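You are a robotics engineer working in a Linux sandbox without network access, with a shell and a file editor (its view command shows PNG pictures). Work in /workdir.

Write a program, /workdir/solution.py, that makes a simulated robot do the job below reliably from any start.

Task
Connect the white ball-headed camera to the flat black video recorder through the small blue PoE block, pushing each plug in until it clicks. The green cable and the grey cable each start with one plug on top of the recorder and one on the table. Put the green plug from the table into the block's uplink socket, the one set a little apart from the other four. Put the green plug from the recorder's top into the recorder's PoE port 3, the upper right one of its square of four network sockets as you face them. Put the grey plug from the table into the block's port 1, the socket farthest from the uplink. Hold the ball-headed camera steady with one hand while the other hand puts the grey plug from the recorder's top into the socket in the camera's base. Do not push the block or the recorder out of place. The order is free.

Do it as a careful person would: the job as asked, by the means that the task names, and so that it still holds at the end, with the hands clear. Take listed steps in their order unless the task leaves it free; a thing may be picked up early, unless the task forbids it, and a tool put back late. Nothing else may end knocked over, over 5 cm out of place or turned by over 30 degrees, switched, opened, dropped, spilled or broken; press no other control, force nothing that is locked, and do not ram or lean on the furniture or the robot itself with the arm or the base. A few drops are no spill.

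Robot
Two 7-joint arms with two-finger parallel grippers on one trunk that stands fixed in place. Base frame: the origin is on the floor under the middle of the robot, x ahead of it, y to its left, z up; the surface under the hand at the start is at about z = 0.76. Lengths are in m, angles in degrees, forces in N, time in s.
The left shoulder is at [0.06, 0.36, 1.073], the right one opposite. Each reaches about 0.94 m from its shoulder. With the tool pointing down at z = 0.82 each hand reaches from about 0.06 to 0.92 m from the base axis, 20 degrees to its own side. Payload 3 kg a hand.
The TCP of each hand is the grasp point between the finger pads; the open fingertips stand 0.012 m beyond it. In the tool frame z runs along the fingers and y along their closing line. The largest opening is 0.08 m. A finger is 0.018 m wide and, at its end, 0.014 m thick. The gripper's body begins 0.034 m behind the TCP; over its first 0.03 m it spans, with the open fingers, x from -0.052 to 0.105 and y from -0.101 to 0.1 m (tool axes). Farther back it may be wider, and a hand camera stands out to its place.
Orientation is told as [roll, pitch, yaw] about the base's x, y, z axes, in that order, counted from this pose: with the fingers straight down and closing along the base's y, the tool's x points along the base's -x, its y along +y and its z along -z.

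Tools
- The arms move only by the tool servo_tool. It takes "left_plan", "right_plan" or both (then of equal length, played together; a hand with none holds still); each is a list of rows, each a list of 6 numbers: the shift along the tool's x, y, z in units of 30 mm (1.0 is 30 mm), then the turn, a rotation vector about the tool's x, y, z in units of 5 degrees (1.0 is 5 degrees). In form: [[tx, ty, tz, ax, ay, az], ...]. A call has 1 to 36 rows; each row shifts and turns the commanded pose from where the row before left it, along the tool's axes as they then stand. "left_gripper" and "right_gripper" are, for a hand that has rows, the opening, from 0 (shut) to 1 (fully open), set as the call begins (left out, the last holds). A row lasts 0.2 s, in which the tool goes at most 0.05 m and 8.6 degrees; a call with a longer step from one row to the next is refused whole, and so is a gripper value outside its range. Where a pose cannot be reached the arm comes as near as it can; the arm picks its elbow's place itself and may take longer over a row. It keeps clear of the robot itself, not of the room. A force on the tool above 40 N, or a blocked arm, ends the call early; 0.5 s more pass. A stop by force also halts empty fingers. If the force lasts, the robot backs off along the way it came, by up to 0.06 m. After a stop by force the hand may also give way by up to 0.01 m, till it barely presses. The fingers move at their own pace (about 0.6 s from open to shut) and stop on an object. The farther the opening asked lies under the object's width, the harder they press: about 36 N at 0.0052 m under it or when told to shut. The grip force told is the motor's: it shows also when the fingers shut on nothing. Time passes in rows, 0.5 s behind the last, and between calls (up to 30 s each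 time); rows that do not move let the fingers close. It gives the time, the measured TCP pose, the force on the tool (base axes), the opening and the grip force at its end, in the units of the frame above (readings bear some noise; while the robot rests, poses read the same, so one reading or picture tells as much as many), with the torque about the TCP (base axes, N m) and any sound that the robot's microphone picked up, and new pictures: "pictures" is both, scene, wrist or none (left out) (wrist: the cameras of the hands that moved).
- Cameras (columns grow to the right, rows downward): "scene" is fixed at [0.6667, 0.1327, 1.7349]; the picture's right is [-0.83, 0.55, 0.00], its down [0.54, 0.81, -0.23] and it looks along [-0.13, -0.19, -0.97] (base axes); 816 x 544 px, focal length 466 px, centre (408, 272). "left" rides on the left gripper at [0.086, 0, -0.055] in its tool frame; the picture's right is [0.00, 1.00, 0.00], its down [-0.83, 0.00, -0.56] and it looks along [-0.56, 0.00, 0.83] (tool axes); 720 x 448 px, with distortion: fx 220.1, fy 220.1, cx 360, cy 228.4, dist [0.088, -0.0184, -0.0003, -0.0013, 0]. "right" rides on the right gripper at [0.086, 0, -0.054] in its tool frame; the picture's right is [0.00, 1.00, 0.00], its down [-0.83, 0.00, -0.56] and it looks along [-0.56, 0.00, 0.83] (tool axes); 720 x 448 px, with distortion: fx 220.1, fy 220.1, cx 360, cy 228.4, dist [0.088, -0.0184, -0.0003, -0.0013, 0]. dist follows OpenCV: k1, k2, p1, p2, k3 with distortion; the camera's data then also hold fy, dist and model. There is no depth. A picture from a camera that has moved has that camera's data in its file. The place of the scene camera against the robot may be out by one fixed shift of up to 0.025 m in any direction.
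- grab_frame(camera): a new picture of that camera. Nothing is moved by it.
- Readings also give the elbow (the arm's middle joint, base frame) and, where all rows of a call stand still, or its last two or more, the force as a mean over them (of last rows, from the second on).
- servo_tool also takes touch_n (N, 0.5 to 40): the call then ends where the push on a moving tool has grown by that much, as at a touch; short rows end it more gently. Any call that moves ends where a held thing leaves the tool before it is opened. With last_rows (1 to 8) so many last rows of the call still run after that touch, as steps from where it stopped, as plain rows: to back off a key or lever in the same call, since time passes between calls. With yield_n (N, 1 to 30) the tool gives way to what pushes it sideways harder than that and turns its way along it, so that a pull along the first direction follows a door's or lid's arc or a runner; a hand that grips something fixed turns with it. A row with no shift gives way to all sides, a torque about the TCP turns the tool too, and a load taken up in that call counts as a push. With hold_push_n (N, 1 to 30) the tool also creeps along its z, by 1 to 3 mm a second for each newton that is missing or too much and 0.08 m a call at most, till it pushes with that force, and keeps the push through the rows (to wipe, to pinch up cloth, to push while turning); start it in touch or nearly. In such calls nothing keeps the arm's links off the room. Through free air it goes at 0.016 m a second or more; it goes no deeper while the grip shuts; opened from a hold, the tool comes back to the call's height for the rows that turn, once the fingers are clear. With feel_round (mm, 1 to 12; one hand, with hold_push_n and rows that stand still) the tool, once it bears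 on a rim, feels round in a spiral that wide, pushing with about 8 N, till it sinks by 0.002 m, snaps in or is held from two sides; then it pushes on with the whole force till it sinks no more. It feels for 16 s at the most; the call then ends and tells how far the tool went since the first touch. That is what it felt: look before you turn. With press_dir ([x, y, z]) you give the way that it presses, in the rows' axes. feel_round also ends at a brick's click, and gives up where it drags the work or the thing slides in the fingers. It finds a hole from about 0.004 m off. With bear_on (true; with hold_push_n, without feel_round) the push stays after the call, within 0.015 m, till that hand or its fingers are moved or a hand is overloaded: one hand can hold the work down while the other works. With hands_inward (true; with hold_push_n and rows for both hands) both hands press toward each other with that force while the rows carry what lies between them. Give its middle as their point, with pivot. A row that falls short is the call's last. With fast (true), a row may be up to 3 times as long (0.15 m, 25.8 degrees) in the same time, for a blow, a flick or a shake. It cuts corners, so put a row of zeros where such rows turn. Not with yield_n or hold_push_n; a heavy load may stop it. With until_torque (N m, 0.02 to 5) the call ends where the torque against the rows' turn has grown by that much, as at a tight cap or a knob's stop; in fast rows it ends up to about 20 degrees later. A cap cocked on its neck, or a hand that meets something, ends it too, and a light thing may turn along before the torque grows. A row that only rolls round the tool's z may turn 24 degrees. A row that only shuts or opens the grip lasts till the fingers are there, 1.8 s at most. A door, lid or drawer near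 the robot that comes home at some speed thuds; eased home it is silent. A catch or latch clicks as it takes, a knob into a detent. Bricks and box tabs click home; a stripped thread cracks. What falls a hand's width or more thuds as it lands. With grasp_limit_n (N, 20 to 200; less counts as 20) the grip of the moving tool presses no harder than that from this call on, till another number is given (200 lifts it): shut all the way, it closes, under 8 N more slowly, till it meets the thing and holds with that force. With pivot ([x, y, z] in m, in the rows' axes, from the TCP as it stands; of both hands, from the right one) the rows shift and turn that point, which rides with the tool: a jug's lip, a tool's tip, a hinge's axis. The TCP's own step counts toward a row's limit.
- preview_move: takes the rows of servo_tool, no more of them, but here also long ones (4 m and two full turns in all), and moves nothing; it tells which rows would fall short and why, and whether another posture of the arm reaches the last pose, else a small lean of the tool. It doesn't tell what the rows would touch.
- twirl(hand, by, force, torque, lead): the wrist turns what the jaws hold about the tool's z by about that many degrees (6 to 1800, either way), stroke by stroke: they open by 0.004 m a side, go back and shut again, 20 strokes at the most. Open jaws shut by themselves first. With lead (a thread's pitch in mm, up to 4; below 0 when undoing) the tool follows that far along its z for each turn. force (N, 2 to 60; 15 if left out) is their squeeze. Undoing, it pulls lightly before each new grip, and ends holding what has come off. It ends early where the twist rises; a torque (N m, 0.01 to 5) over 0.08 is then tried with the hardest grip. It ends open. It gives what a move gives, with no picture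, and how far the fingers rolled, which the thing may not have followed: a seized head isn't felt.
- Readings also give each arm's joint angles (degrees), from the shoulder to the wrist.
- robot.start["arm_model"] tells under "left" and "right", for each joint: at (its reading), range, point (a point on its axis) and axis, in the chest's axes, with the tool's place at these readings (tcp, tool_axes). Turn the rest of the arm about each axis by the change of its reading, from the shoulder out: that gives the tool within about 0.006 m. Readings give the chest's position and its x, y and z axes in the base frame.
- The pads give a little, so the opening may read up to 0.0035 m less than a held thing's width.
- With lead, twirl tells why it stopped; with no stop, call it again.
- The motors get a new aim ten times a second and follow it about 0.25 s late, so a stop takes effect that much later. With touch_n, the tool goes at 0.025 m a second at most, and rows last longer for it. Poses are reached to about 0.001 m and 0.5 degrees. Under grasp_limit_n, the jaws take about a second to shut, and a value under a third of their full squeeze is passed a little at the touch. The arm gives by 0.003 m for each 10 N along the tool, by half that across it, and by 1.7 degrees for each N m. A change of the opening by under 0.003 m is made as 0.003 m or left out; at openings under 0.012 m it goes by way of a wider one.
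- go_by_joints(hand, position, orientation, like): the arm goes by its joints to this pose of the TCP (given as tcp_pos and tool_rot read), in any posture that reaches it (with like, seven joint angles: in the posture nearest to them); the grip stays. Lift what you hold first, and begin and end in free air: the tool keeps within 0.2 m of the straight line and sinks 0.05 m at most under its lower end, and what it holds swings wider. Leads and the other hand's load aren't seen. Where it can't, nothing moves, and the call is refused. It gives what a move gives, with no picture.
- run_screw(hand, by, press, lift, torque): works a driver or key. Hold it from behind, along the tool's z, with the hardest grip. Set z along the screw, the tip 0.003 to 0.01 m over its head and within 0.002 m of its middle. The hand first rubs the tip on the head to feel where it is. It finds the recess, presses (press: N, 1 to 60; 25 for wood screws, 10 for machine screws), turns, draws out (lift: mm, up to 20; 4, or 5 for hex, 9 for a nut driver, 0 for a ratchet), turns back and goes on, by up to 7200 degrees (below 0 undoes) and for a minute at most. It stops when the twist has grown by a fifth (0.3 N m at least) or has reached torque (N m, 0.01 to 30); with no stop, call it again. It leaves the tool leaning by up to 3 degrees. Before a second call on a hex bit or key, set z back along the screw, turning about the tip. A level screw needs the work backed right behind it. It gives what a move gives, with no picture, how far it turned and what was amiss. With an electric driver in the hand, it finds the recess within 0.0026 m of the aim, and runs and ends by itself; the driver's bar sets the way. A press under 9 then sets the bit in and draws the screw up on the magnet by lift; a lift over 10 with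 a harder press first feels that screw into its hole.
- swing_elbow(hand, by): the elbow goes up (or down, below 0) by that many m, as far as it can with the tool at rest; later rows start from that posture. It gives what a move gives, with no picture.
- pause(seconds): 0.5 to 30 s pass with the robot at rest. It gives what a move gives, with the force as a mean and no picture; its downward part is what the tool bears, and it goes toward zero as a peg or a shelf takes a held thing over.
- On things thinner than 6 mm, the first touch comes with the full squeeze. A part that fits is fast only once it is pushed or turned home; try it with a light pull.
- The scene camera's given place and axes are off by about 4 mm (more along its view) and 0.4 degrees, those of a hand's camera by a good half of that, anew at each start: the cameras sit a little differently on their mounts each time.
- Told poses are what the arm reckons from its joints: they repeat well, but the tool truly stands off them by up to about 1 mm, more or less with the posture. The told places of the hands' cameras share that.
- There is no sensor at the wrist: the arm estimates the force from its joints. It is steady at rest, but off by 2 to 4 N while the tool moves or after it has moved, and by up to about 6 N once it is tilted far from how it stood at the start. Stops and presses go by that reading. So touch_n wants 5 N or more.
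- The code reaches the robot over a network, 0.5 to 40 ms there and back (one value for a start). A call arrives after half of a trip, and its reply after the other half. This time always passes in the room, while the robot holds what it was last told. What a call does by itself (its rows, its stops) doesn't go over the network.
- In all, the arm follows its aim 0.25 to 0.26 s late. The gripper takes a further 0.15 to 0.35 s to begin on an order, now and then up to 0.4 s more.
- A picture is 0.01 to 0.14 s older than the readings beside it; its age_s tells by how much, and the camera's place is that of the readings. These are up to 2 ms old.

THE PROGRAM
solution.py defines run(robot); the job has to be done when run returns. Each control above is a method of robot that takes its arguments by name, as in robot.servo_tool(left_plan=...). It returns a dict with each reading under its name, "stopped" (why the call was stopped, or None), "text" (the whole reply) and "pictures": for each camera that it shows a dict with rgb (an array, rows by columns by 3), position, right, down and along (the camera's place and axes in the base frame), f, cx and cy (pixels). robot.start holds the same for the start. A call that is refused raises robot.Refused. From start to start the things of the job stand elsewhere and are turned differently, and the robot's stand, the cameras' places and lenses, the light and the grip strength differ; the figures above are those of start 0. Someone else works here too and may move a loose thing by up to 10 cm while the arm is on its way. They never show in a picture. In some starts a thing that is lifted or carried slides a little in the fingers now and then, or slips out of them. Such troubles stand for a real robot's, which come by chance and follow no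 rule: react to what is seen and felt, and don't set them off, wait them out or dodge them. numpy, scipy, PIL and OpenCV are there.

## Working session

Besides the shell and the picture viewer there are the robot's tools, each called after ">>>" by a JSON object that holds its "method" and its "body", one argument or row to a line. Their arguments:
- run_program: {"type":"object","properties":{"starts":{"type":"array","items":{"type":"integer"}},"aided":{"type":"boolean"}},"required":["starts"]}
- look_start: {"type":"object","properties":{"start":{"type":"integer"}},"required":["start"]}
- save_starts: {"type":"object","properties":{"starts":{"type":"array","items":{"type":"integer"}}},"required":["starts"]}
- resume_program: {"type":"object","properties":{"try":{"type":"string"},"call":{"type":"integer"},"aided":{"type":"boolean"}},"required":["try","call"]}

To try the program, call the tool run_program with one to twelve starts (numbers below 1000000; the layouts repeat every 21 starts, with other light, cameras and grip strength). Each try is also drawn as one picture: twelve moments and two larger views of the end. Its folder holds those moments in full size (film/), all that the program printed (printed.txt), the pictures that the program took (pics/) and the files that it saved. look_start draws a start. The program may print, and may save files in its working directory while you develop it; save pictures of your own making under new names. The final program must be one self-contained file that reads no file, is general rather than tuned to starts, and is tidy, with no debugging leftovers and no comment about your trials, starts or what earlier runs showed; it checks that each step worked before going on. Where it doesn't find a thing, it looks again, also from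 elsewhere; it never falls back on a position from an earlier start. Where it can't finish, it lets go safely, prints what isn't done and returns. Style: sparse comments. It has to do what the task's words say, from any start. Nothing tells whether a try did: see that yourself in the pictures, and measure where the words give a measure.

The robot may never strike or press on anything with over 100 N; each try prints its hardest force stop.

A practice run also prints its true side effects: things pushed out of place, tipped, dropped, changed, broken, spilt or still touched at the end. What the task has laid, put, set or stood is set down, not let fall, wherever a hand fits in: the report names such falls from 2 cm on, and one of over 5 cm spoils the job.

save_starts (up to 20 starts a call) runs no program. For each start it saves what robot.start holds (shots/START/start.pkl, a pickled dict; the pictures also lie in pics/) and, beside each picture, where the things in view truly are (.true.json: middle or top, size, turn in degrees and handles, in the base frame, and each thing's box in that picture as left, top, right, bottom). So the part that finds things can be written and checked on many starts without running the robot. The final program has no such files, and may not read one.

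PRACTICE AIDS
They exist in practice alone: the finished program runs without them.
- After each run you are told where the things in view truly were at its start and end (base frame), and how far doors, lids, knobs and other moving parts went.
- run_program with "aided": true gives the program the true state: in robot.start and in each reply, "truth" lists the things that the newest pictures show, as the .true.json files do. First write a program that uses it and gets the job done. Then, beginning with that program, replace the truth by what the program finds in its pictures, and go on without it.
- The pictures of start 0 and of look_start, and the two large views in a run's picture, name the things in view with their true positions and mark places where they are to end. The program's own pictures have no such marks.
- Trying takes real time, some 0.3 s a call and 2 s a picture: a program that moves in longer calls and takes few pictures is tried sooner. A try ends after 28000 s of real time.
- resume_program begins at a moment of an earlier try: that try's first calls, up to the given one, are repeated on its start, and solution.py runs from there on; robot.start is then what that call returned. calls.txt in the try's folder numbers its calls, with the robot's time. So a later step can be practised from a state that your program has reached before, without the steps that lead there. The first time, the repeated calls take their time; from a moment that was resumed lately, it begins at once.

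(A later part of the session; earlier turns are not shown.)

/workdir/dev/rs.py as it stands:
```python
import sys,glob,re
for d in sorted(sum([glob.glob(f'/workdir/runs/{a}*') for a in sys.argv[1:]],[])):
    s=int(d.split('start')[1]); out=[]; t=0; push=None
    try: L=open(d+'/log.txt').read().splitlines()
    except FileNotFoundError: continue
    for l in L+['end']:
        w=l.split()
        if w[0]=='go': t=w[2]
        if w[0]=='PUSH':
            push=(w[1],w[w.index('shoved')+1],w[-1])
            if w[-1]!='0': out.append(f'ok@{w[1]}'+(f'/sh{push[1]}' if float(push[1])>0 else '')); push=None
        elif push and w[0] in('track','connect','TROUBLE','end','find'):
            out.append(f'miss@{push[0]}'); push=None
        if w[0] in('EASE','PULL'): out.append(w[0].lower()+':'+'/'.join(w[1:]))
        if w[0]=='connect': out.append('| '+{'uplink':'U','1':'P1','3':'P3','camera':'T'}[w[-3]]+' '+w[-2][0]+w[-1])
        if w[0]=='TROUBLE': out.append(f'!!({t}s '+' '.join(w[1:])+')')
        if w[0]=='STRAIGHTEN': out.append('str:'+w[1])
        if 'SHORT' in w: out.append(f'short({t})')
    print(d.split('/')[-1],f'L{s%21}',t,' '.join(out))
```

```bash
cd /workdir; python3 dev/rs.py 042 | cut -c1-600; n=$(grep -n "connect the grey plug from the recorder" runs/042_start211/log.txt | head -1 | cut -d: -f1); sed -n "$((n+10)),$((n+135))p" runs/042_start211/log.txt | cut -c1-160 | grep -v "^held \[-\?0\. -\?0\.[01]"
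```

```text
042_start211 L1 498.1 | U l14 ok@14/sh0.1 | P1 l14 miss@8 miss@4 miss@4 ok@14/sh1.8 | P3 r14 ok@15 | T r20 str:-0.9 miss@14 str:18.7 miss@14 miss@14 miss@14 miss@14 str:20.4 str:13.3 str:12.5 !!(387.1s the plug sits badly in the fingers) short(406.8) | T r20 ok@15
PIC 44 right [('third poe port', [625, -294, 791], 35, 90), ('first grey plug', [667, -224, 812], 2, 91)]
held [-0.02 -0.11 0.65 -0.03 1.28 0. ] nose [-0.03 -0.12 1.15] 0.71 1.0
grip 15 -3.8 4.2 -4.2 6.2
go right 225.1 [715.37 -33.58 818.5 174.33 18.82 0.1 ] err [-0.37 0.38 -0.2 ] 0.1 F [ 0.3 -2.9 -0.7] 0.0122 37.4    
go left 227.8 [556.81 204.14 930. -5.69 20. -15. ] err [ 0.29 -0.04 -0.2 ] 0.3 F [ 0.7 0.7 -0.7] 0.0799 0.1    
go left 230.5 [566.96 0.03 876.59 -5.69 20. -15. ] err [ 0.04 -0.23 -0.39] 0.2 F [ 0.6 -0.1 0. ] 0.0799 0.1    
PIC 45 left 
hold [593.78 -21.41 760.07 174.31 -0. 0. ] 0.97 20
go left 231.7 [575.8 -7.39 852.86 -5.69 20. -15. ] err [ 0. 0.19 -0.06] 0.2 F [0.1 1.1 0.1] 0.0799 0.2    
go left 234.3 [587.92 -19. 816.56 -5.69 20. -15. ] err [0.18 0.1 0.74] 0.2 F [0.1 0.4 2.3] 0.0798 0.1    
go left 236.0 [587.94 -19.06 816.54 -5.66 19.96 -14.96] err [0.16 0.26 0.76] 0.3 F [ 0. -1. 2.7] 0.0704 36.6    
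go right 237.5 [711.14 -8.09 817.46 174.32 18.82 0.1 ] err [-0.54 0.29 -0.16] 0.2 F [-1.6 -0.1 -0.4] 0.0122 36.7    
PIC 46 right [('first grey plug', [705, -7, 805], 174, 104), ('camera port', [648, -27, 771], 174, 90)]
held [ 1.06 0.01 -3.78 0. 15.16 -0. ] nose [0.28 0.01 2.1 ] 0.75 1.0
go right 239.9 [705.86 -57.8 817.41 174.32 15. 0.1 ] err [ 0.14 -0.2 -0.01] 0.2 F [-0.5 -1.8 0.1] 0.0122 37.6    
PIC 47 right [('first grey plug', [700, -58, 803], 174, 104), ('camera port', [648, -27, 771], 174, 90)]
held [ 0.13 0.02 -1.07 0.03 4.58 -0. ] nose [0.06 0.03 0.73] 0.78 0.83
track camera [656.29 -27.54 770.63 174.39 -0.11 0.01] 0.75 2 0.28
grip 15 15.9 4.8 5.1 4.9
STRAIGHTEN -0.9 23 0.0
go right 242.9 [702.05 -32.03 790.06 174.39 23. 0. ] err [-0.55 0.13 0.34] 0.4 F [0.9 1.1 0.3] 0.0122 37.0    
go right 246.8 [702.05 -32.03 762.06 174.39 23. 0. ] err [ 0.65 1.53 15.04] 0.5 F [-9.7 -3.2 30.1] 0.0122 36.3    
go right 248.7 [702.05 -32.03 791.06 174.39 23. 0. ] err [-0.35 0.03 -0.26] 0.3 F [ 0.5 -2.7 -3. ] 0.0122 37.1    
PIC 48 right [('first grey plug', [695, -32, 779], 175, 93), ('camera port', [647, -27, 771], 174, 90)]
held [-0.26 -0.08 2.64 -0.01 3.43 0. ] nose [-0.3 -0.09 3.99] 0.7 1.0
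go right 250.9 [712.83 -8.13 821.26 174.38 19.46 0.12] err [-0.13 -0.07 -0.36] 0.2 F [ 0.1 -2.7 -0.6] 0.0122 36.6    
PIC 49 right [('first grey plug', [706, -8, 809], 174, 89), ('camera port', [648, -28, 771], 173, 90)]
held [ 0. -0.01 -0.01 -0. 0.02 0. ] nose [ 0. -0.01 -0. ] 0.73 1.0
go right 253.2 [707.93 -57.9 821.28 174.38 19.44 0.12] err [-0.33 0.4 0.02] 0.2 F [ 2.1 -0.8 0.3] 0.0122 36.7    
PIC 50 right [('first grey plug', [701, -57, 809], 174, 89), ('camera port', [648, -28, 771], 173, 90)]
held [ 0. -0. -0.01 0.01 0.04 -0. ] nose [0. 0. 0.01] 0.67 0.86
track camera [656.42 -28.52 770.99 173.39 -0.07 -0.05] 0.71 2 0.16
grip 15 -4.5 2.5 -0.6 9.3
go right 255.6 [700.53 -33.82 784.61 173.4 19.43 0.06] err [-0.33 0.32 0.09] 0.2 F [ 0.1 -2.6 0.8] 0.0122 37.7    
PIC 51 right [('first grey plug', [694, -33, 772], 173, 90), ('camera port', [647, -28, 771], 173, 90)]
track camera [656.59 -28.53 771.14 173.39 -0.1 -0.06] 0.71 3 0.25
centre [0.37 0.11] 0.83
grip 15 -4.4 2.6 -0.6 9.5
go right 257.1 [691.69 -33.15 785.56 173.4 19.31 0.04] err [-0.39 0.15 0.24] 0.4 F [ 0.9 -1.9 -2.2] 0.0122 36.9    
go right 258.8 [684.74 -32.34 783.84 173.4 19.31 0.04] err [0.46 0.14 0.46] 0.2 F [ 0.6 -2.2 -0.2] 0.0122 37.6    
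PUSH 4 nose [ 3.53 -0.22 -0.81] reached 3.5 lag 0.5 shoved 0.0 F [-0.85 2.12 -0.2 ] 0
go right 260.3 [680.76 -31.88 783.84 173.4 19.31 0.04] err [ 1.84 -0.72 0.66] 0.5 F [ 3.9 -0.6 -0.1] 0.0122 37.0    
PUSH 8 nose [ 5.99 0.38 -0.77] reached 6.0 lag 2.0 shoved 0.0 F [-3.94 0.15 -0.11] 0
go right 262.0 [674.8 -31.19 783.83 173.4 19.31 0.04] err [ 5. -2.31 1.37] 0.9 F [12.4 -2.3 -1.9] 0.0122 37.1    
PUSH 14 nose [ 8.57 1.58 -0.29] reached 8.6 lag 5.4 shoved 0.0 F [-12.58 0.86 -1.92] 0
go right 264.7 [700.63 -34.18 785.57 173.4 19.31 0.04] err [-0.53 0.18 -0.27] 0.2 F [ 2.3 -2. 0.9] 0.0122 37.1    
go right 266.6 [713.37 -10.53 821.92 173.4 19.31 0.04] err [-0.57 -0.07 -0.12] 0.2 F [ 1.5 -2.9 -1.6] 0.0122 37.1    
PIC 52 right [('first grey plug', [708, -10, 808], 173, 89)]
held [ 0.06 0.17 -1.66 -0.06 0.76 0. ] nose [ 0.06 0.15 -1.37] 0.72 1.0
go right 269.0 [707.49 -60.01 823.65 173.46 18.56 0.04] err [-0.19 0.01 -0.25] 0.3 F [ 0.6 0.3 -1.5] 0.0122 37.6    
PIC 53 right [('first grey plug', [702, -60, 809], 174, 89)]
track camera [653.72 -29.51 773.88 171.71 0.07 0. ] 0.6 2 0.26
grip 15 -3.7 2.6 1.3 13.9
STRAIGHTEN 18.7 24 0.0
go right 272.5 [699.34 -36.15 790.12 171.71 24. 0. ] err [-0.54 0.25 -0.22] 0.4 F [ 0.8 -0.3 -0.7] 0.0122 37.1    
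go right 276.4 [699.34 -36.15 762.12 171.71 24. 0. ] err [ 1.86 0.75 15.38] 0.5 F [-9.4 -5.9 30.5] 0.0122 37.0    
go right 278.3 [699.34 -36.15 791.12 171.71 24. 0. ] err [-0.24 0.05 -0.22] 0.4 F [-0.2 -1. -1.8] 0.0122 37.2    
PIC 54 right [('first grey plug', [692, -35, 778], 172, 92), ('camera port', [647, -30, 771], 172, 90)]
held [-0.05 -0.1 1.31 -0.02 3.23 0. ] nose [-0.08 -0.11 2.58] 0.69 1.0
go right 280.5 [711.66 -12.86 824.85 171.79 20.84 0.11] err [-0.36 -0.04 0.05] 0.2 F [-1. -2.1 -1.8] 0.0122 37.2    
PIC 55 right [('first grey plug', [706, -12, 812], 172, 89)]
held [-0. 0. 0.01 0. 0.09 -0. ] nose [-0. 0. 0.04] 0.71 1.0
go right 282.8 [704.43 -62.33 824.86 171.79 20.75 0.11] err [-0.33 0.23 -0.46] 0.1 F [ 1.4 0.4 -2.1] 0.0122 36.6    
PIC 56 right [('first grey plug', [698, -62, 811], 172, 89), ('camera port', [647, -30, 771], 171, 90)]
held [ 0. -0.01 -0. 0. 0.03 -0. ] nose [ 0. -0.01 0.01] 0.68 1.0
track camera [656.23 -30.94 771.52 171.51 -0.17 -0. ] 0.68 2 0.2
grip 15 -5.7 2.3 -0.1 10.3
go right 285.1 [700.5 -37.74 785.71 171.59 20.48 0.11] err [-0. -0.26 -0.21] 0.3 F [ 1.2 -1.4 -0.1] 0.0122 38.0    
PIC 57 right [('first grey plug', [695, -37, 773], 172, 89), ('camera port', [647, -30, 771], 171, 90)]
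track camera [656.13 -30.89 771.43 171.55 -0.17 0. ] 0.7 3 0.18
centre [ 0.28 -0.17] 1.0
grip 15 -5.6 2.3 -0.1 10.0
go right 286.5 [691.45 -36.62 786.41 171.64 20.39 0.11] err [ 0.25 -0.18 0.79] 0.3 F [-1.7 0.5 -0.9] 0.0122 37.1    
go right 288.2 [684.53 -35.59 784.69 171.64 20.39 0.11] err [-0.03 -0.21 -0.39] 0.3 F [ 1. -0.2 -1.8] 0.0122 36.9    
PUSH 4 nose [ 3.95 0.27 -1.4 ] reached 3.9 lag 0.1 shoved 0.0 F [-1.01 0.05 -1.8 ] 0
go right 289.8 [680.57 -35. 784.68 171.64 20.39 0.11] err [ 1.63 -0.7 0.02] 0.5 F [ 4.8 -0.9 -2.1] 0.0122 36.9    
PUSH 8 nose [ 6.19 0.51 -1.11] reached 6.2 lag 1.8 shoved 0.0 F [-4.87 0.18 -2.11] 0
go right 291.5 [674.63 -34.12 784.67 171.64 20.39 0.11] err [ 4.67 -2.78 0.93] 0.8 F [13. -2. -3.] 0.0122 37.1    
PUSH 14 nose [ 8.8 1.82 -0.37] reached 8.8 lag 5.2 shoved 0.0 F [-13.14 0.07 -3.04] 0
go right 294.2 [700.35 -37.94 786.44 171.64 20.39 0.11] err [-0.25 -0.26 -0.44] 0.1 F [-1.1 0.3 -1.5] 0.0122 37.2    
go right 296.1 [713.81 -14.66 822.47 171.64 20.39 0.11] err [-0.01 0.06 -0.47] 0.1 F [-1. -1.8 -3.7] 0.0122 36.6    
PIC 58 right [('first grey plug', [708, -14, 809], 172, 89)]
go right 298.4 [706.52 -63.98 822.48 171.72 20.52 0.11] err [ 0.08 -0.22 0.32] 0.2 F [-0.3 -1.2 -1.5] 0.0122 36.8    
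PIC 59 right [('first grey plug', [701, -64, 810], 172, 89)]
held [ 0. -0.06 -0.01 -0.01 0.11 0. ] nose [ 0. -0.07 0.03] 0.69 1.0
track camera [656.09 -32.02 771.32 170.23 -0.14 -0.02] 0.79 2 0.22
grip 15 -5.6 2.3 -0.1 10.1
go right 300.8 [700.21 -39.73 785.52 170.42 20.45 0.09] err [ 0.19 0.23 -0.12] 0.1 F [ 1.3 -0.9 -0.7] 0.0122 36.9    
PIC 60 right [('first grey plug', [694, -39, 772], 171, 89), ('camera port', [647, -31, 771], 170, 90)]
track camera [656.2 -32. 771.38 170.25 -0.15 -0.02] 0.8 3 0.21
centre [ 0.08 -0.02] 1.0
grip 15 -5.5 2.3 -0.1 10.2
go right 302.2 [691.41 -38.27 786.25 170.47 20.34 0.09] err [ 0.49 -0.23 -0.15] 0.2 F [ 1.3 -0.9 -0.6] 0.0122 36.6    
go right 303.9 [684.52 -37.09 784.53 170.47 20.34 0.09] err [-0.12 0.19 0.07] 0.2 F [-0.9 -0.1 -0.9] 0.0122 37.0    
PUSH 4 nose [ 4.19 -0.08 -1.04] reached 4.2 lag -0.2 shoved 0.0 F [ 0.87 0.25 -0.9 ] 0
go right 305.4 [680.57 -36.41 784.52 170.47 20.34 0.09] err [ 1.43 -0.99 0.38] 0.1 F [ 3.7 -2.1 -1.8] 0.0122 37.1    
PUSH 8 nose [ 6.39 0.7 -0.91] reached 6.4 lag 1.6 shoved 0.0 F [-4. 1.44 -1.81] 0
go right 307.1 [674.66 -35.39 784.51 170.47 20.34 0.09] err [ 4.34 -2.41 1.09] 0.6 F [11.4 -2.8 -3.5] 0.0122 36.8    
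PUSH 14 nose [ 9.18 1.5 -0.43] reached 9.2 lag 4.8 shoved 0.0 F [-11.7 0.83 -3.53] 0
go right 309.8 [700.28 -39.79 786.27 170.47 20.34 0.09] err [-0.58 0.39 -0.67] 0.1 F [ 0.7 -0.6 -0.7] 0.0122 36.2    
go right 311.7 [714.28 -16.85 822.61 170.47 20.34 0.09] err [-0.48 -0.05 0.19] 0.1 F [-0.2 -1.9 -0.8] 0.0122 36.7    
PIC 61 right [('first grey plug', [708, -16, 810], 170, 89)]
go right 314.1 [705.86 -66.05 822.6 170.45 20.47 0.09] err [-0.96 0.05 -0.1 ] 0.1 F [ 0.3 -0.6 -2.1] 0.0122 37.0    
PIC 62 right [('first grey plug', [699, -65, 810], 170, 89), ('camera port', [647, -32, 771], 169, 90)]
track camera [655.41 -33.07 771.16 169.07 -0.12 0.04] 0.78 2 0.29
grip 15 -5.6 2.3 -0.1 9.9
go right 316.4 [699.37 -41.65 785.35 169.26 20.44 0.15] err [-0.37 0.05 -0.25] 0.4 F [ 0.6 -1.6 -1. ] 0.0122 37.0    
PIC 63 right [('first grey plug', [693, -41, 772], 169, 89), ('camera port', [647, -32, 771], 169, 90)]
held [ 0. -0.01 -0.01 -0.01 0.14 0. ] nose [ 0. -0.01 0.05] 0.76 1.0
track camera [655.62 -33.09 771.28 169.1 -0.13 0.02] 0.77 3 0.25
centre [-0.01 0.02] 1.0
grip 15 -5.4 2.3 -0.1 10.1
go right 317.9 [690.61 -40.43 786.41 169.31 20.28 0.13] err [-1.01 0.23 -0.41] 0.2 F [ 0.9 0.1 -2. ] 0.0122 36.6    
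go right 319.6 [683.74 -39.11 784.7 169.31 20.28 0.13] err [-0.34 -0.09 0.1 ] 0.2 F [ 0. 0. -0.2] 0.0122 36.9    
PUSH 4 nose [ 4.37 0.69 -0.77] reached 4.4 lag -0.4 shoved 0.0 F [ 0. -0. -0.2] 0
go right 321.1 [679.81 -38.35 784.69 169.31 20.28 0.13] err [ 1.59 -0.85 0.31] 0.2 F [ 5.5 -0.9 -2.6] 0.0122 37.4    
PUSH 8 nose [ 6.26 1.07 -0.74] reached 6.3 lag 1.7 shoved 0.0 F [-5.56 -0.16 -2.61] 0
go right 322.9 [673.92 -37.22 784.67 169.31 20.28 0.13] err [ 4.58 -2.68 0.93] 0.6 F [13.5 -2.7 -2.9] 0.0122 36.7    
PUSH 14 nose [ 8.87 2.09 -0.36] reached 8.9 lag 5.1 shoved 0.0 F [-13.76 0.1 -2.93] 0
```

```bash
cd /workdir && cp dev/final1.py solution.py && wc -l solution.py dev/p*.py && ls runs | tail -5
```

```text
  1251 solution.py
    86 dev/p1_geom.py
   179 dev/p2_edges.py
    43 dev/p3_hand.py
   160 dev/p4_models.py
   221 dev/p5_find.py
   154 dev/p6_arm.py
   427 dev/p7_task.py
  2521 total
041_start216
041_start217
041_start218
041_start219
042_start211
```

```bash
cd /workdir && cat dev/p7_task.py
```

```text
# ---------------------------------------------------------------- the job

SEATED = 13.0  # mm from the socket's mouth to a latched plug's nose
RIDE_HEIGHT = -1.2  # mm from the socket's middle to the plug's
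LEANS = range(-10, 30)
SLANT, MOST_SLANT, SAG = 3.0, 7.5, 4.0  # degrees by which a plug's nose points up
TRIES = 8
AJAR = 0.35
SURE = 0.77
SURVEYS = ((0.62, 0.21, 1.0, SURE), (0.70, 0.15, 0.98, 0.74), (0.55, 0.32, 1.0, 0.7), (0.72, 0.33, 0.95, 0.62))
STEPS = ((4, 1.5), (8, 4.5), (14, 7), (15, 8), (16, 8), (17, 8), (18, 8))  # depth aimed at, least depth reached
OFFSETS = ((0, 0), (0, 0.3), (0, 0), (0.5, 0.2), (-0.5, 0.2), (0, -0.5))  # sideways and up, for each new push


def grip_on_boot(lean):
    """The hand's pose in the plug's frame: fingertips just off the table and clear of the socket."""
    s, c = np.sin(np.radians(lean)), np.cos(np.radians(lean))
    return tool(np.array([4.5 - 12 * s - 9 * c, 0, -3.5 + 12 * c + 9 * abs(s)]) * MM, 0, lean)


def leans_in_reach(arm, *plugs, leans=LEANS):
    return [lean for lean in leans if all(arm.reaches(plug @ grip_on_boot(lean)) for plug in plugs)]


def before(socket, gap, y=0.0, z=0.0):
    """The pose of a plug whose nose is gap mm short of the socket's mouth."""
    return shifted(socket, -(gap + NOSE) * MM, y * MM, (z + RIDE_HEIGHT) * MM)


def depth_in(socket, plug):
    return place(inv(socket) @ plug, NOSE * MM * EX)[0] / MM


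class Link:
    """One plug and the socket that it belongs in."""

    def __init__(self, words, colour, on_recorder, device, where):
        self.words, self.colour, self.on_recorder, self.device, self.where = words, colour, on_recorder, device, where
        self.plug, self.origin, self.grip, self.done = None, None, None, False

    def socket(self):
        return self.device.socket(self.where)

    def depth(self, arm):
        return depth_in(self.socket(), arm.at() @ arm.held)

    def least_lean(self, arm):
        """The least lean at which this hand can push the plug home, if there is one."""
        ends = before(self.socket(), 2 - SEATED), before(self.socket(), 25)
        return min(leans_in_reach(arm, *ends, leans=range(self.device.least_lean, 34)), default=None)

    def best_lean(self, arm):
        return max(self.device.best_lean, arm.least_lean + 4)


class Job:
    def __init__(self, robot):
        self.rig = Rig(robot)
        self.left, self.right = self.arms = [Arm(self.rig, hand) for hand in HANDS]
        self.block, self.recorder, self.turret = self.devices = Block(), Recorder(), Turret()
        self.links = [
            Link("the green plug from the table in the block's uplink", "green", False, self.block, UPLINK),
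            Link("the grey plug from the table in the block's port 1", "grey", False, self.block, BLOCK_PORT_1),
            Link("the green plug from the recorder in its port 3", "green", True, self.recorder, RECORDER_PORT_3),
            Link("the grey plug from the recorder in the camera", "grey", True, self.turret, TURRET_SOCKET)]
        self.doubted = []

    def other(self, arm):
        return self.left if arm is self.right else self.right

    def survey(self, link):
        """Looks from above, from further places if need be, till the plug and its socket are found."""
        for x, y, z, least in SURVEYS:
            for arm in self.arms:
                arm.travel(tool((x, y * arm.side, z), 0, -8), 0.95, grip=1, rest=2)
            views = [arm.look() for arm in self.arms]
            found = [device for device in self.devices if device.find(views)]
            if all(device.pose is not None for device in self.devices):
                if link in self.match(find_plugs(views, self.recorder), {link: least}) and link.device in found:
                    return
        raise Trouble("the plug or its socket was not found")

    def doubts(self, T):
        return sum(apart(T, doubt) < 0.02 for doubt in self.doubted)

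    def merit(self, link, T, score):
        if not any(leans_in_reach(arm, T) for arm in self.arms):
            return 0.0
        score += 0.08 * (link.colour == "green") - 0.06 * self.doubts(T)
        if link.plug is None:
            return score * (self.recorder.under(T) == link.on_recorder)
        route = [link.plug] if link.origin is None else [link.plug, link.origin, link.socket()]
        return score - 0.3 * min(apart(T, U) for U in route)

    def match(self, plugs, least):
        """Shares the plugs out among the open links, by colour and by where each has been."""
        offers = [(self.merit(link, T, score), link, T) for link in self.links for T, score, colour in plugs
                  if colour == link.colour and not link.done]
        taken = {link: link.plug for link in self.links if link.done}
        for merit, link, T in sorted(offers, key=lambda offer: -offer[0]):
            alone = all(np.linalg.norm((T - U)[:2, 3]) > 0.025 for U in taken.values())
            if merit > least.get(link, SURE) and link not in taken and alone:
                link.plug = taken[link] = T
        return taken

    def rise(self, T, parts=Arm.UNDERSIDE, margin=15):
        """How far a hand must rise from this pose to be clear of the things."""
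        return max(device.overlap(place(T, parts), margin) for device in self.devices)

    def choose_arm(self, link):
        socket = link.socket()
        arms = sorted(self.arms, key=lambda arm: np.linalg.norm(socket[:3, 3] - arm.shoulder))
        if link.device is self.turret:
            arms = [self.left if -160 < heading(socket) < -40 else self.right]
        for arm in arms:
            if link.least_lean(arm) is not None and leans_in_reach(arm, link.plug):
                arm.least_lean = link.least_lean(arm)
                return arm
        raise Trouble("no hand reaches both the plug and its socket")

    def crowding(self, plug, lean, opening=AJAR, margin=2):
        """By how many mm the hand that grips this plug would reach into the things."""
        return self.rise(plug @ grip_on_boot(lean), Arm.hull(opening), margin) / MM

    def choose_lean(self, arm, link, plug, pitch=0.0):
        """The lean that keeps the hand off the things and best suits the socket, for a plug that lies so pitched."""
        wish = link.best_lean(arm) + pitch
        return min(leans_in_reach(arm, plug), default=wish,
                   key=lambda lean: abs(lean - wish) + 20 * self.crowding(plug, lean))

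    def find_room(self, arm, link, places):
        """The first of these places where the hand fits in, with its lean and its opening."""
        for T, opening in places:
            lean = self.choose_lean(arm, link, T)
            if self.crowding(T, lean, opening) < 3 and arm.reaches(T @ grip_on_boot(lean)):
                return T, lean, opening
        return None

    def come_down(self, arm, T, lean, opening):
        over = raised(T @ grip_on_boot(lean), 0.045)
        high = raised(over, self.rise(over))
        arm.move(at_least(arm.aim, high[2, 3]), at_least(high, arm.aim[2, 3]), raised(over, -0.028),
                 pace=0.025, grip=opening, rest=2)

    def draw_out(self, arm, link):
        """Takes a hemmed-in plug by its cord and draws it over the table to where the hand has room."""
        arm.travel(link.plug @ tool((-0.07, 0, 0.17), 0, -8), 0.9, rest=2)
        view = arm.look()
        room = self.find_room(arm, link, [(raised(T, 0.002), 0.45) for T in trace_cord(link.plug, view)[2:]])
        if room is None:
            raise Trouble("there is no room for the hand at the plug or its cord")
        cord, lean, opening = room
        lifted = raised(cord, 0.018) @ grip_on_boot(lean)

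        def drawback(pull):
            plug = pose(pull) @ link.plug
            blocked = max(self.rise(pose(share * pull) @ lifted, Arm.hull(0.3), 5) for share in (0.2, 0.4, 0.6, 0.8, 1))
            hemmed = self.crowding(plug, link.best_lean(arm), margin=30) * MM
            litter = np.ptp(green_light(view, place(plug, patch(24, 10, 0))))
            against_cord = max(-pull @ cord[:3, 0], 0)
            return (np.linalg.norm(pull) + 0.5 * against_cord + 0.01 * litter + 10 * hemmed + 100 * blocked
                    + (not arm.reaches(pose(pull) @ lifted)))
        pulls = [pose(yaw=way)[:3, 0] * length for way in range(0, 360, 15) for length in np.arange(0.04, 0.22, 0.02)]
        pull = pose(min(pulls, key=drawback))
        log("draw", show(cord), lean, show(pull), round(drawback(pull[:3, 3]), 3))  #DEV
        self.come_down(arm, cord, lean, opening)
        arm.go(cord @ grip_on_boot(lean), pace=0.005, touch_n=12)
        arm.fingers(0)
        if not 0.002 < arm.width() < 0.007:
            raise Trouble("the fingers did not close on the cord")
        arm.go(lifted, pull @ lifted, pace=0.01, touch_n=10)
        link.plug = arm.aim @ inv(lifted) @ link.plug
        arm.go(raised(arm.aim, -0.015), pace=0.005, touch_n=8)

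    def pick(self, arm, link):
        upright = [link.plug @ tool((x, 0, 0.06)) for x in (0.05, 0.03, 0.01)]
        leaning = raised(link.plug @ grip_on_boot(self.choose_lean(arm, link, link.plug)), 0.05)
        above = next(filter(arm.reaches, upright), leaning)
        arm.travel(raised(above, self.rise(above)), 0.9, grip=0.6, rest=2)
        plug, score, colour = fit_plug(link.plug, [arm.look()], 12, 25)
        log("pick", show(plug), round(score, 2), colour)  #DEV
        if colour != link.colour or score < 0.68 - 0.07 * self.doubts(link.plug):
            self.doubted.append(link.plug)
            raise Trouble("the plug is not where it seemed to be")
        link.plug = plug
        if link.origin is None:
            link.origin = plug
        ways = [(plug @ nudges((0, 0, 0, 0, 0, twist), Arm.GRIP_POINT)[0], AJAR + abs(twist) / 120)
                for twist in (0, -10, 10, -20, 20)]
        room = self.find_room(arm, link, ways)
        if room is None:
            self.draw_out(arm, link)
            raise Trouble("the plug was hemmed in and had to be drawn out by its cord")
        link.plug, lean, opening = room
        log("room", round(turn_between(plug, link.plug)), lean, round(self.crowding(link.plug, lean), 1))  #DEV
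        self.come_down(arm, link.plug, lean, opening)
        self.grasp(arm, link, lean)
        pitch = lean - arm.lean_on_plug()
        better = self.choose_lean(arm, link, link.plug, pitch)
        if (arm.slant() > -3 or pitch < -3) and abs(better - lean) > 2:
            arm.held = None
            arm.fingers(AJAR)
            self.grasp(arm, link, better)
        if not self.grip_will_do(arm, link):
            raise Trouble("the plug sits badly in the fingers")
        if self.crowding(plug, link.best_lean(arm), margin=30) < 1:
            link.origin = plug

    def grasp(self, arm, link, lean):
        log("grasp", lean)  #DEV
        link.grip = grip_on_boot(lean)
        arm.move(link.plug @ link.grip, pace=0.005, touch_n=12, rest=1)
        arm.fingers(0)
        if not 0.0105 < arm.width() < 0.0165:
            raise Trouble("the fingers did not close on the plug's boot")
        arm.held = inv(arm.at()) @ shifted(link.plug, y=place(inv(link.plug), arm.at()[:3, 3])[1])
        arm.look_at_plug(arm.look())

    def carry(self, arm, plug):
        """Takes the held plug to this pose, as low as the things on the way allow."""
        goal = arm.holding(plug)
        height = max(T[2, 3] + self.rise(T) for T in [arm.aim] + arm.between(arm.aim, goal, 0.02))
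        arm.move(at_least(arm.aim, height), at_least(goal, height), goal, pace=0.025, rest=1)

    def hold_turret(self, arm):
        """Takes the ball from the side away from the socket, the wrist tilted out of the other arm's way."""
        def grip(lean):
            ways = [self.turret.pose @ tool(TurretBody.CENTRE * MM, 180, lean, roll) for roll in (15, -15)]
            return shifted(min(ways, key=lambda T: T[:3, 2] @ (arm.shoulder - T[:3, 3])), x=0.004, z=-0.007)
        lean = next((lean for lean in range(20, 6, -2) if arm.reaches(shifted(grip(lean), z=-0.09))), 6)
        arm.travel(self.beside_turret(arm, grip(lean)), 0.95, grip=1)
        arm.steadies = True
        arm.move(shifted(grip(lean), z=-0.09), shifted(grip(lean), z=-0.065), rest=2)
        view = arm.look()
        guess, _ = search(self.turret.body, self.turret.pose, [view], 1.0, x=(12, 1.5), y=(12, 1.5))
        T, share = fit(self.turret.body, guess, [view], (3, 3, 0.5, 0, 0, 1))
        log("hold", show(T), round(share, 2), lean)  #DEV
        if share < 0.45:
            raise Trouble("the camera is no longer where it was")
        self.turret.pose = T
        arm.move(shifted(grip(lean), z=-0.04), pace=0.02)
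        arm.move(grip(lean), pace=0.008, touch_n=12, rest=1)
        arm.fingers(0)
        if not 0.064 < arm.width() < 0.076:
            raise Trouble("the fingers did not close on the camera's ball")

    def beside_turret(self, arm, T):
        return pose(0.22 * arm.side * EY + 0.03 * self.turret.pose[:3, 0]) @ at_least(T, 0.93)

    def line_up(self, arm, link):
        """Measures the socket from both sides of the held plug, then past its nose; tells whether the grip will do."""
        views, seen = [], False
        for y in (-25, 25):
            arm.go(arm.holding(before(link.socket(), 22, y, 38)), pace=0.015, rest=2)
            views.append(arm.look())
            seen |= arm.look_at_plug(views[-1])
        if not link.device.track(views, link.where, 14, 8):
            raise Trouble(f"the {link.device.name} is no longer where it was")
        arm.least_lean = link.least_lean(arm) or arm.least_lean
        if not self.grip_will_do(arm, link):
            return False
        arm.move(arm.holding(before(link.socket(), 12, 0, 1)), pace=0.015, rest=2)
        view = arm.look()
        seen |= arm.look_at_plug(view, 0.42)
        link.device.track(views + [view], link.where, 2, 0)
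        link.device.centre(view, link.where)
        return seen and self.grip_will_do(arm, link)

    def grip_will_do(self, arm, link):
        """Whether the fingers hold enough of the boot and can push the plug home, clear of socket and table."""
        tips = corners((-9, 0, 12), (9, 0, 12))
        x, _, z = place(inv(arm.held), tips).T / MM
        lowest = place(arm.holding(before(link.socket(), 0)), tips)[:, 2].min()
        log("grip", arm.least_lean, round(arm.slant(), 1), round(x.max(), 1), round(z.min(), 1), round((lowest - TABLE) / MM, 1))  #DEV
        clear = x.max() < NOSE - SEATED - 1.5 and -8 < z.min() < 0 and lowest > TABLE + MM
        return clear and arm.width() < 0.0138 and arm.slant() < MOST_SLANT and arm.lean_on_plug() < LEANS[-1] + 3

    def straighten(self, arm, link):
        """Presses the plug flat on the table in front of the socket, which turns it back in the fingers."""
        socket = link.socket()
        spots = [pose((*before(socket, gap)[:2, 3], TABLE + PLUG_HEIGHT), heading(socket)) for gap in (35, 25, 15)]
        spot = max(spots, key=lambda T: self.choose_lean(arm, link, T, 4))
        lean = self.choose_lean(arm, link, spot, 4)
        flat = spot @ grip_on_boot(lean)
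        log("STRAIGHTEN", round(arm.lean_on_plug(), 1), lean, round(self.crowding(spot, lean), 1))  #DEV
        if self.crowding(spot, lean) > 1:
            raise Trouble("there is no room to straighten the plug")
        arm.move(pose(-0.015 * spot[:3, 0]) @ arm.aim, at_least(flat, arm.aim[2, 3]), raised(flat, 0.014), pace=0.012)
        arm.go(raised(flat, -0.014), pace=0.003, rest=2, give=0.025)
        arm.held = arm.held @ nudges((0, 0, 0, 0, arm.lean_on_plug() - lean, 0), Arm.GRIP_POINT)[0]
        arm.go(raised(flat, 0.015), pace=0.01, rest=2)
        arm.look_at_plug(arm.look())

    def square_up(self, arm, link):
        for attempt in range(4):
            if attempt:
                self.straighten(arm, link)
            if self.line_up(arm, link) and (attempt or arm.slant() < SLANT):
                return
        raise Trouble("the plug sits badly in the fingers")

    def press(self, arm, link, y, z, steps):
        """Pushes the plug on to each depth, as long as it gets at least so far in; tells whether it clicked.

        A light thing is also pressed to the table a little, so that it does not slide ahead of the plug."""
        socket, clicks, shoved = link.socket(), self.rig.clicks, 0.0
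        for depth, least in steps:
            aim = depth + shoved * (depth > 8)
            arm.go(arm.holding(before(socket, -aim, y, z - link.device.press * (depth > 8))), pace=0.003, rest=2)
            link.device.pushed(arm, link.where)
            gone = depth_in(socket, arm.at() @ arm.held)
            shoved = max(gone - link.depth(arm), 0)
            log("PUSH", depth, "nose", place(inv(socket) @ arm.at() @ arm.held, NOSE * MM * EX) / MM, "reached", round(link.depth(arm), 1), "lag", round(aim - gone, 1), "shoved", round(shoved, 1), "F", socket[:3, :3].T @ arm.force(), self.rig.clicks - clicks)  #DEV
            stuck = link.depth(arm) < least or aim - gone > min(1.5 + depth / 8, 4) or shoved > 4.5
            if stuck or self.rig.clicks > clicks:
                break
        return self.rig.clicks > clicks

    def ease(self, arm, link):
        """Takes a wedged plug anew, once it has squared up in the socket but for its sag; tells whether it clicked."""
        clicks, depth = self.rig.clicks, min(link.depth(arm), SEATED)
        arm.fingers(0.23)
        plug = before(link.socket(), -depth) @ nudges((0, 0, 0, 0, SAG * (self.rig.clicks == clicks), 0), NOSE * EX)[0]
        arm.go(plug @ grip_on_boot(arm.least_lean + 2), pace=0.004, touch_n=10)
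        arm.fingers(0)
        arm.held = inv(arm.at()) @ plug
        log("EASE", round(depth, 1), self.rig.clicks - clicks)  #DEV
        return self.rig.clicks > clicks

    def holds_fast(self, arm, link):
        """Tries the plug with a light pull."""
        arm.go(arm.holding(before(link.socket(), 7 - SEATED)), pace=0.003, touch_n=10)
        link.device.pushed(arm, link.where)
        log("PULL", round(link.depth(arm), 1))  #DEV
        return link.depth(arm) > SEATED - 2.5

    def push_home(self, arm, link, y, z):
        """Slants the nose down into the mouth and pushes it along the socket's floor; tells whether it latched."""
        arm.move(arm.holding(before(link.socket(), 3, y, z + 1.7)), pace=0.008, rest=1)
        if self.press(arm, link, y, z, STEPS):
            return True
        for _ in range(3):
            if link.depth(arm) < link.device.wedge_depth:
                break
            if self.ease(arm, link) or self.press(arm, link, 0, 0, STEPS[2:]):
                return True
        else:
            if self.holds_fast(arm, link):
                return True
        arm.move(arm.holding(before(link.socket(), 12, y, z + 1.7)), pace=0.004)
        return False

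    def connect(self, link):
        self.survey(link)
        arm = self.choose_arm(link)
        log("connect", link.words, arm.hand, self.choose_lean(arm, link, link.plug))  #DEV
        self.other(arm).park()
        self.pick(arm, link)
        self.carry(arm, before(link.socket(), 30, 0, 38))
        if link.device is self.turret:
            self.hold_turret(self.other(arm))
        home = None
        for y, z in OFFSETS:
            self.square_up(arm, link)
            home = link.socket() if home is None else home
            if self.push_home(arm, link, y, z):
                break
        else:
            raise Trouble("the plug did not go in")
        link.done = True
        if apart(home, link.socket()) > 0.005:
            arm.go(arm.holding(before(home, -SEATED)), pace=0.003, touch_n=12)
        link.plug = arm.at() @ arm.held

    def let_go(self, link):
        """Frees and parks both hands; a plug that is not in its socket is laid back where it first lay."""
        for arm in sorted(self.arms, key=lambda arm: not arm.steadies):
            with contextlib.suppress(Trouble):
                if arm.held is not None and not link.done:
                    self.lay_back(arm, link)
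            arm.held = None
            with contextlib.suppress(Trouble):
                self.withdraw(arm)
            arm.steadies = False
            arm.park()

    def lay_back(self, arm, link):
        """A loose plug may spring round on its cord, so the hand leaves it wide open and away from the cord."""
        link.plug = arm.at() @ arm.held
        if arm.empty():
            return
        arm.held, arm.least_lean = inv(link.grip), LEANS[0]
        self.carry(arm, raised(link.origin, 0.025))
        arm.go(arm.holding(raised(link.origin, 0.002)), pace=0.004, touch_n=6)
        link.plug, arm.held = link.origin, None
        way = [arm.aim] + arm.between(arm.aim, raised(pose(0.035 * link.plug[:3, 0]) @ arm.aim, 0.025), 0.01)
        if arm.reaches(way[-1]) and max(self.rise(T, Arm.hull(0.9), 2) for T in way) < MM:
            arm.fingers(0.9)
            arm.go(way[-1], pace=0.02, touch_n=12)

    def withdraw(self, arm):
        if arm.steadies:
            arm.fingers(1)
            arm.go(shifted(arm.aim, z=-0.06), pace=0.02)
            arm.go(self.beside_turret(arm, arm.aim))
        elif arm.aim[2, 3] < 0.9:
            arm.fingers(min(max(arm.width() / 0.08 + 0.1, 0.3), 1))
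            arm.go(raised(arm.aim, 0.05), pace=0.02)

    def run(self):
        for link in self.links * TRIES:
            if not link.done:
                try:
                    self.connect(link)
                except Trouble as trouble:
                    print(f"Trouble with {link.words}: {trouble}.")
                    log("TROUBLE", trouble)  #DEV
                self.let_go(link)
        for arm in self.arms:
            arm.park()
        for link in self.links:
            if not link.done:
                print("NOT done:", link.words)


def run(robot):
    Job(robot).run()
```

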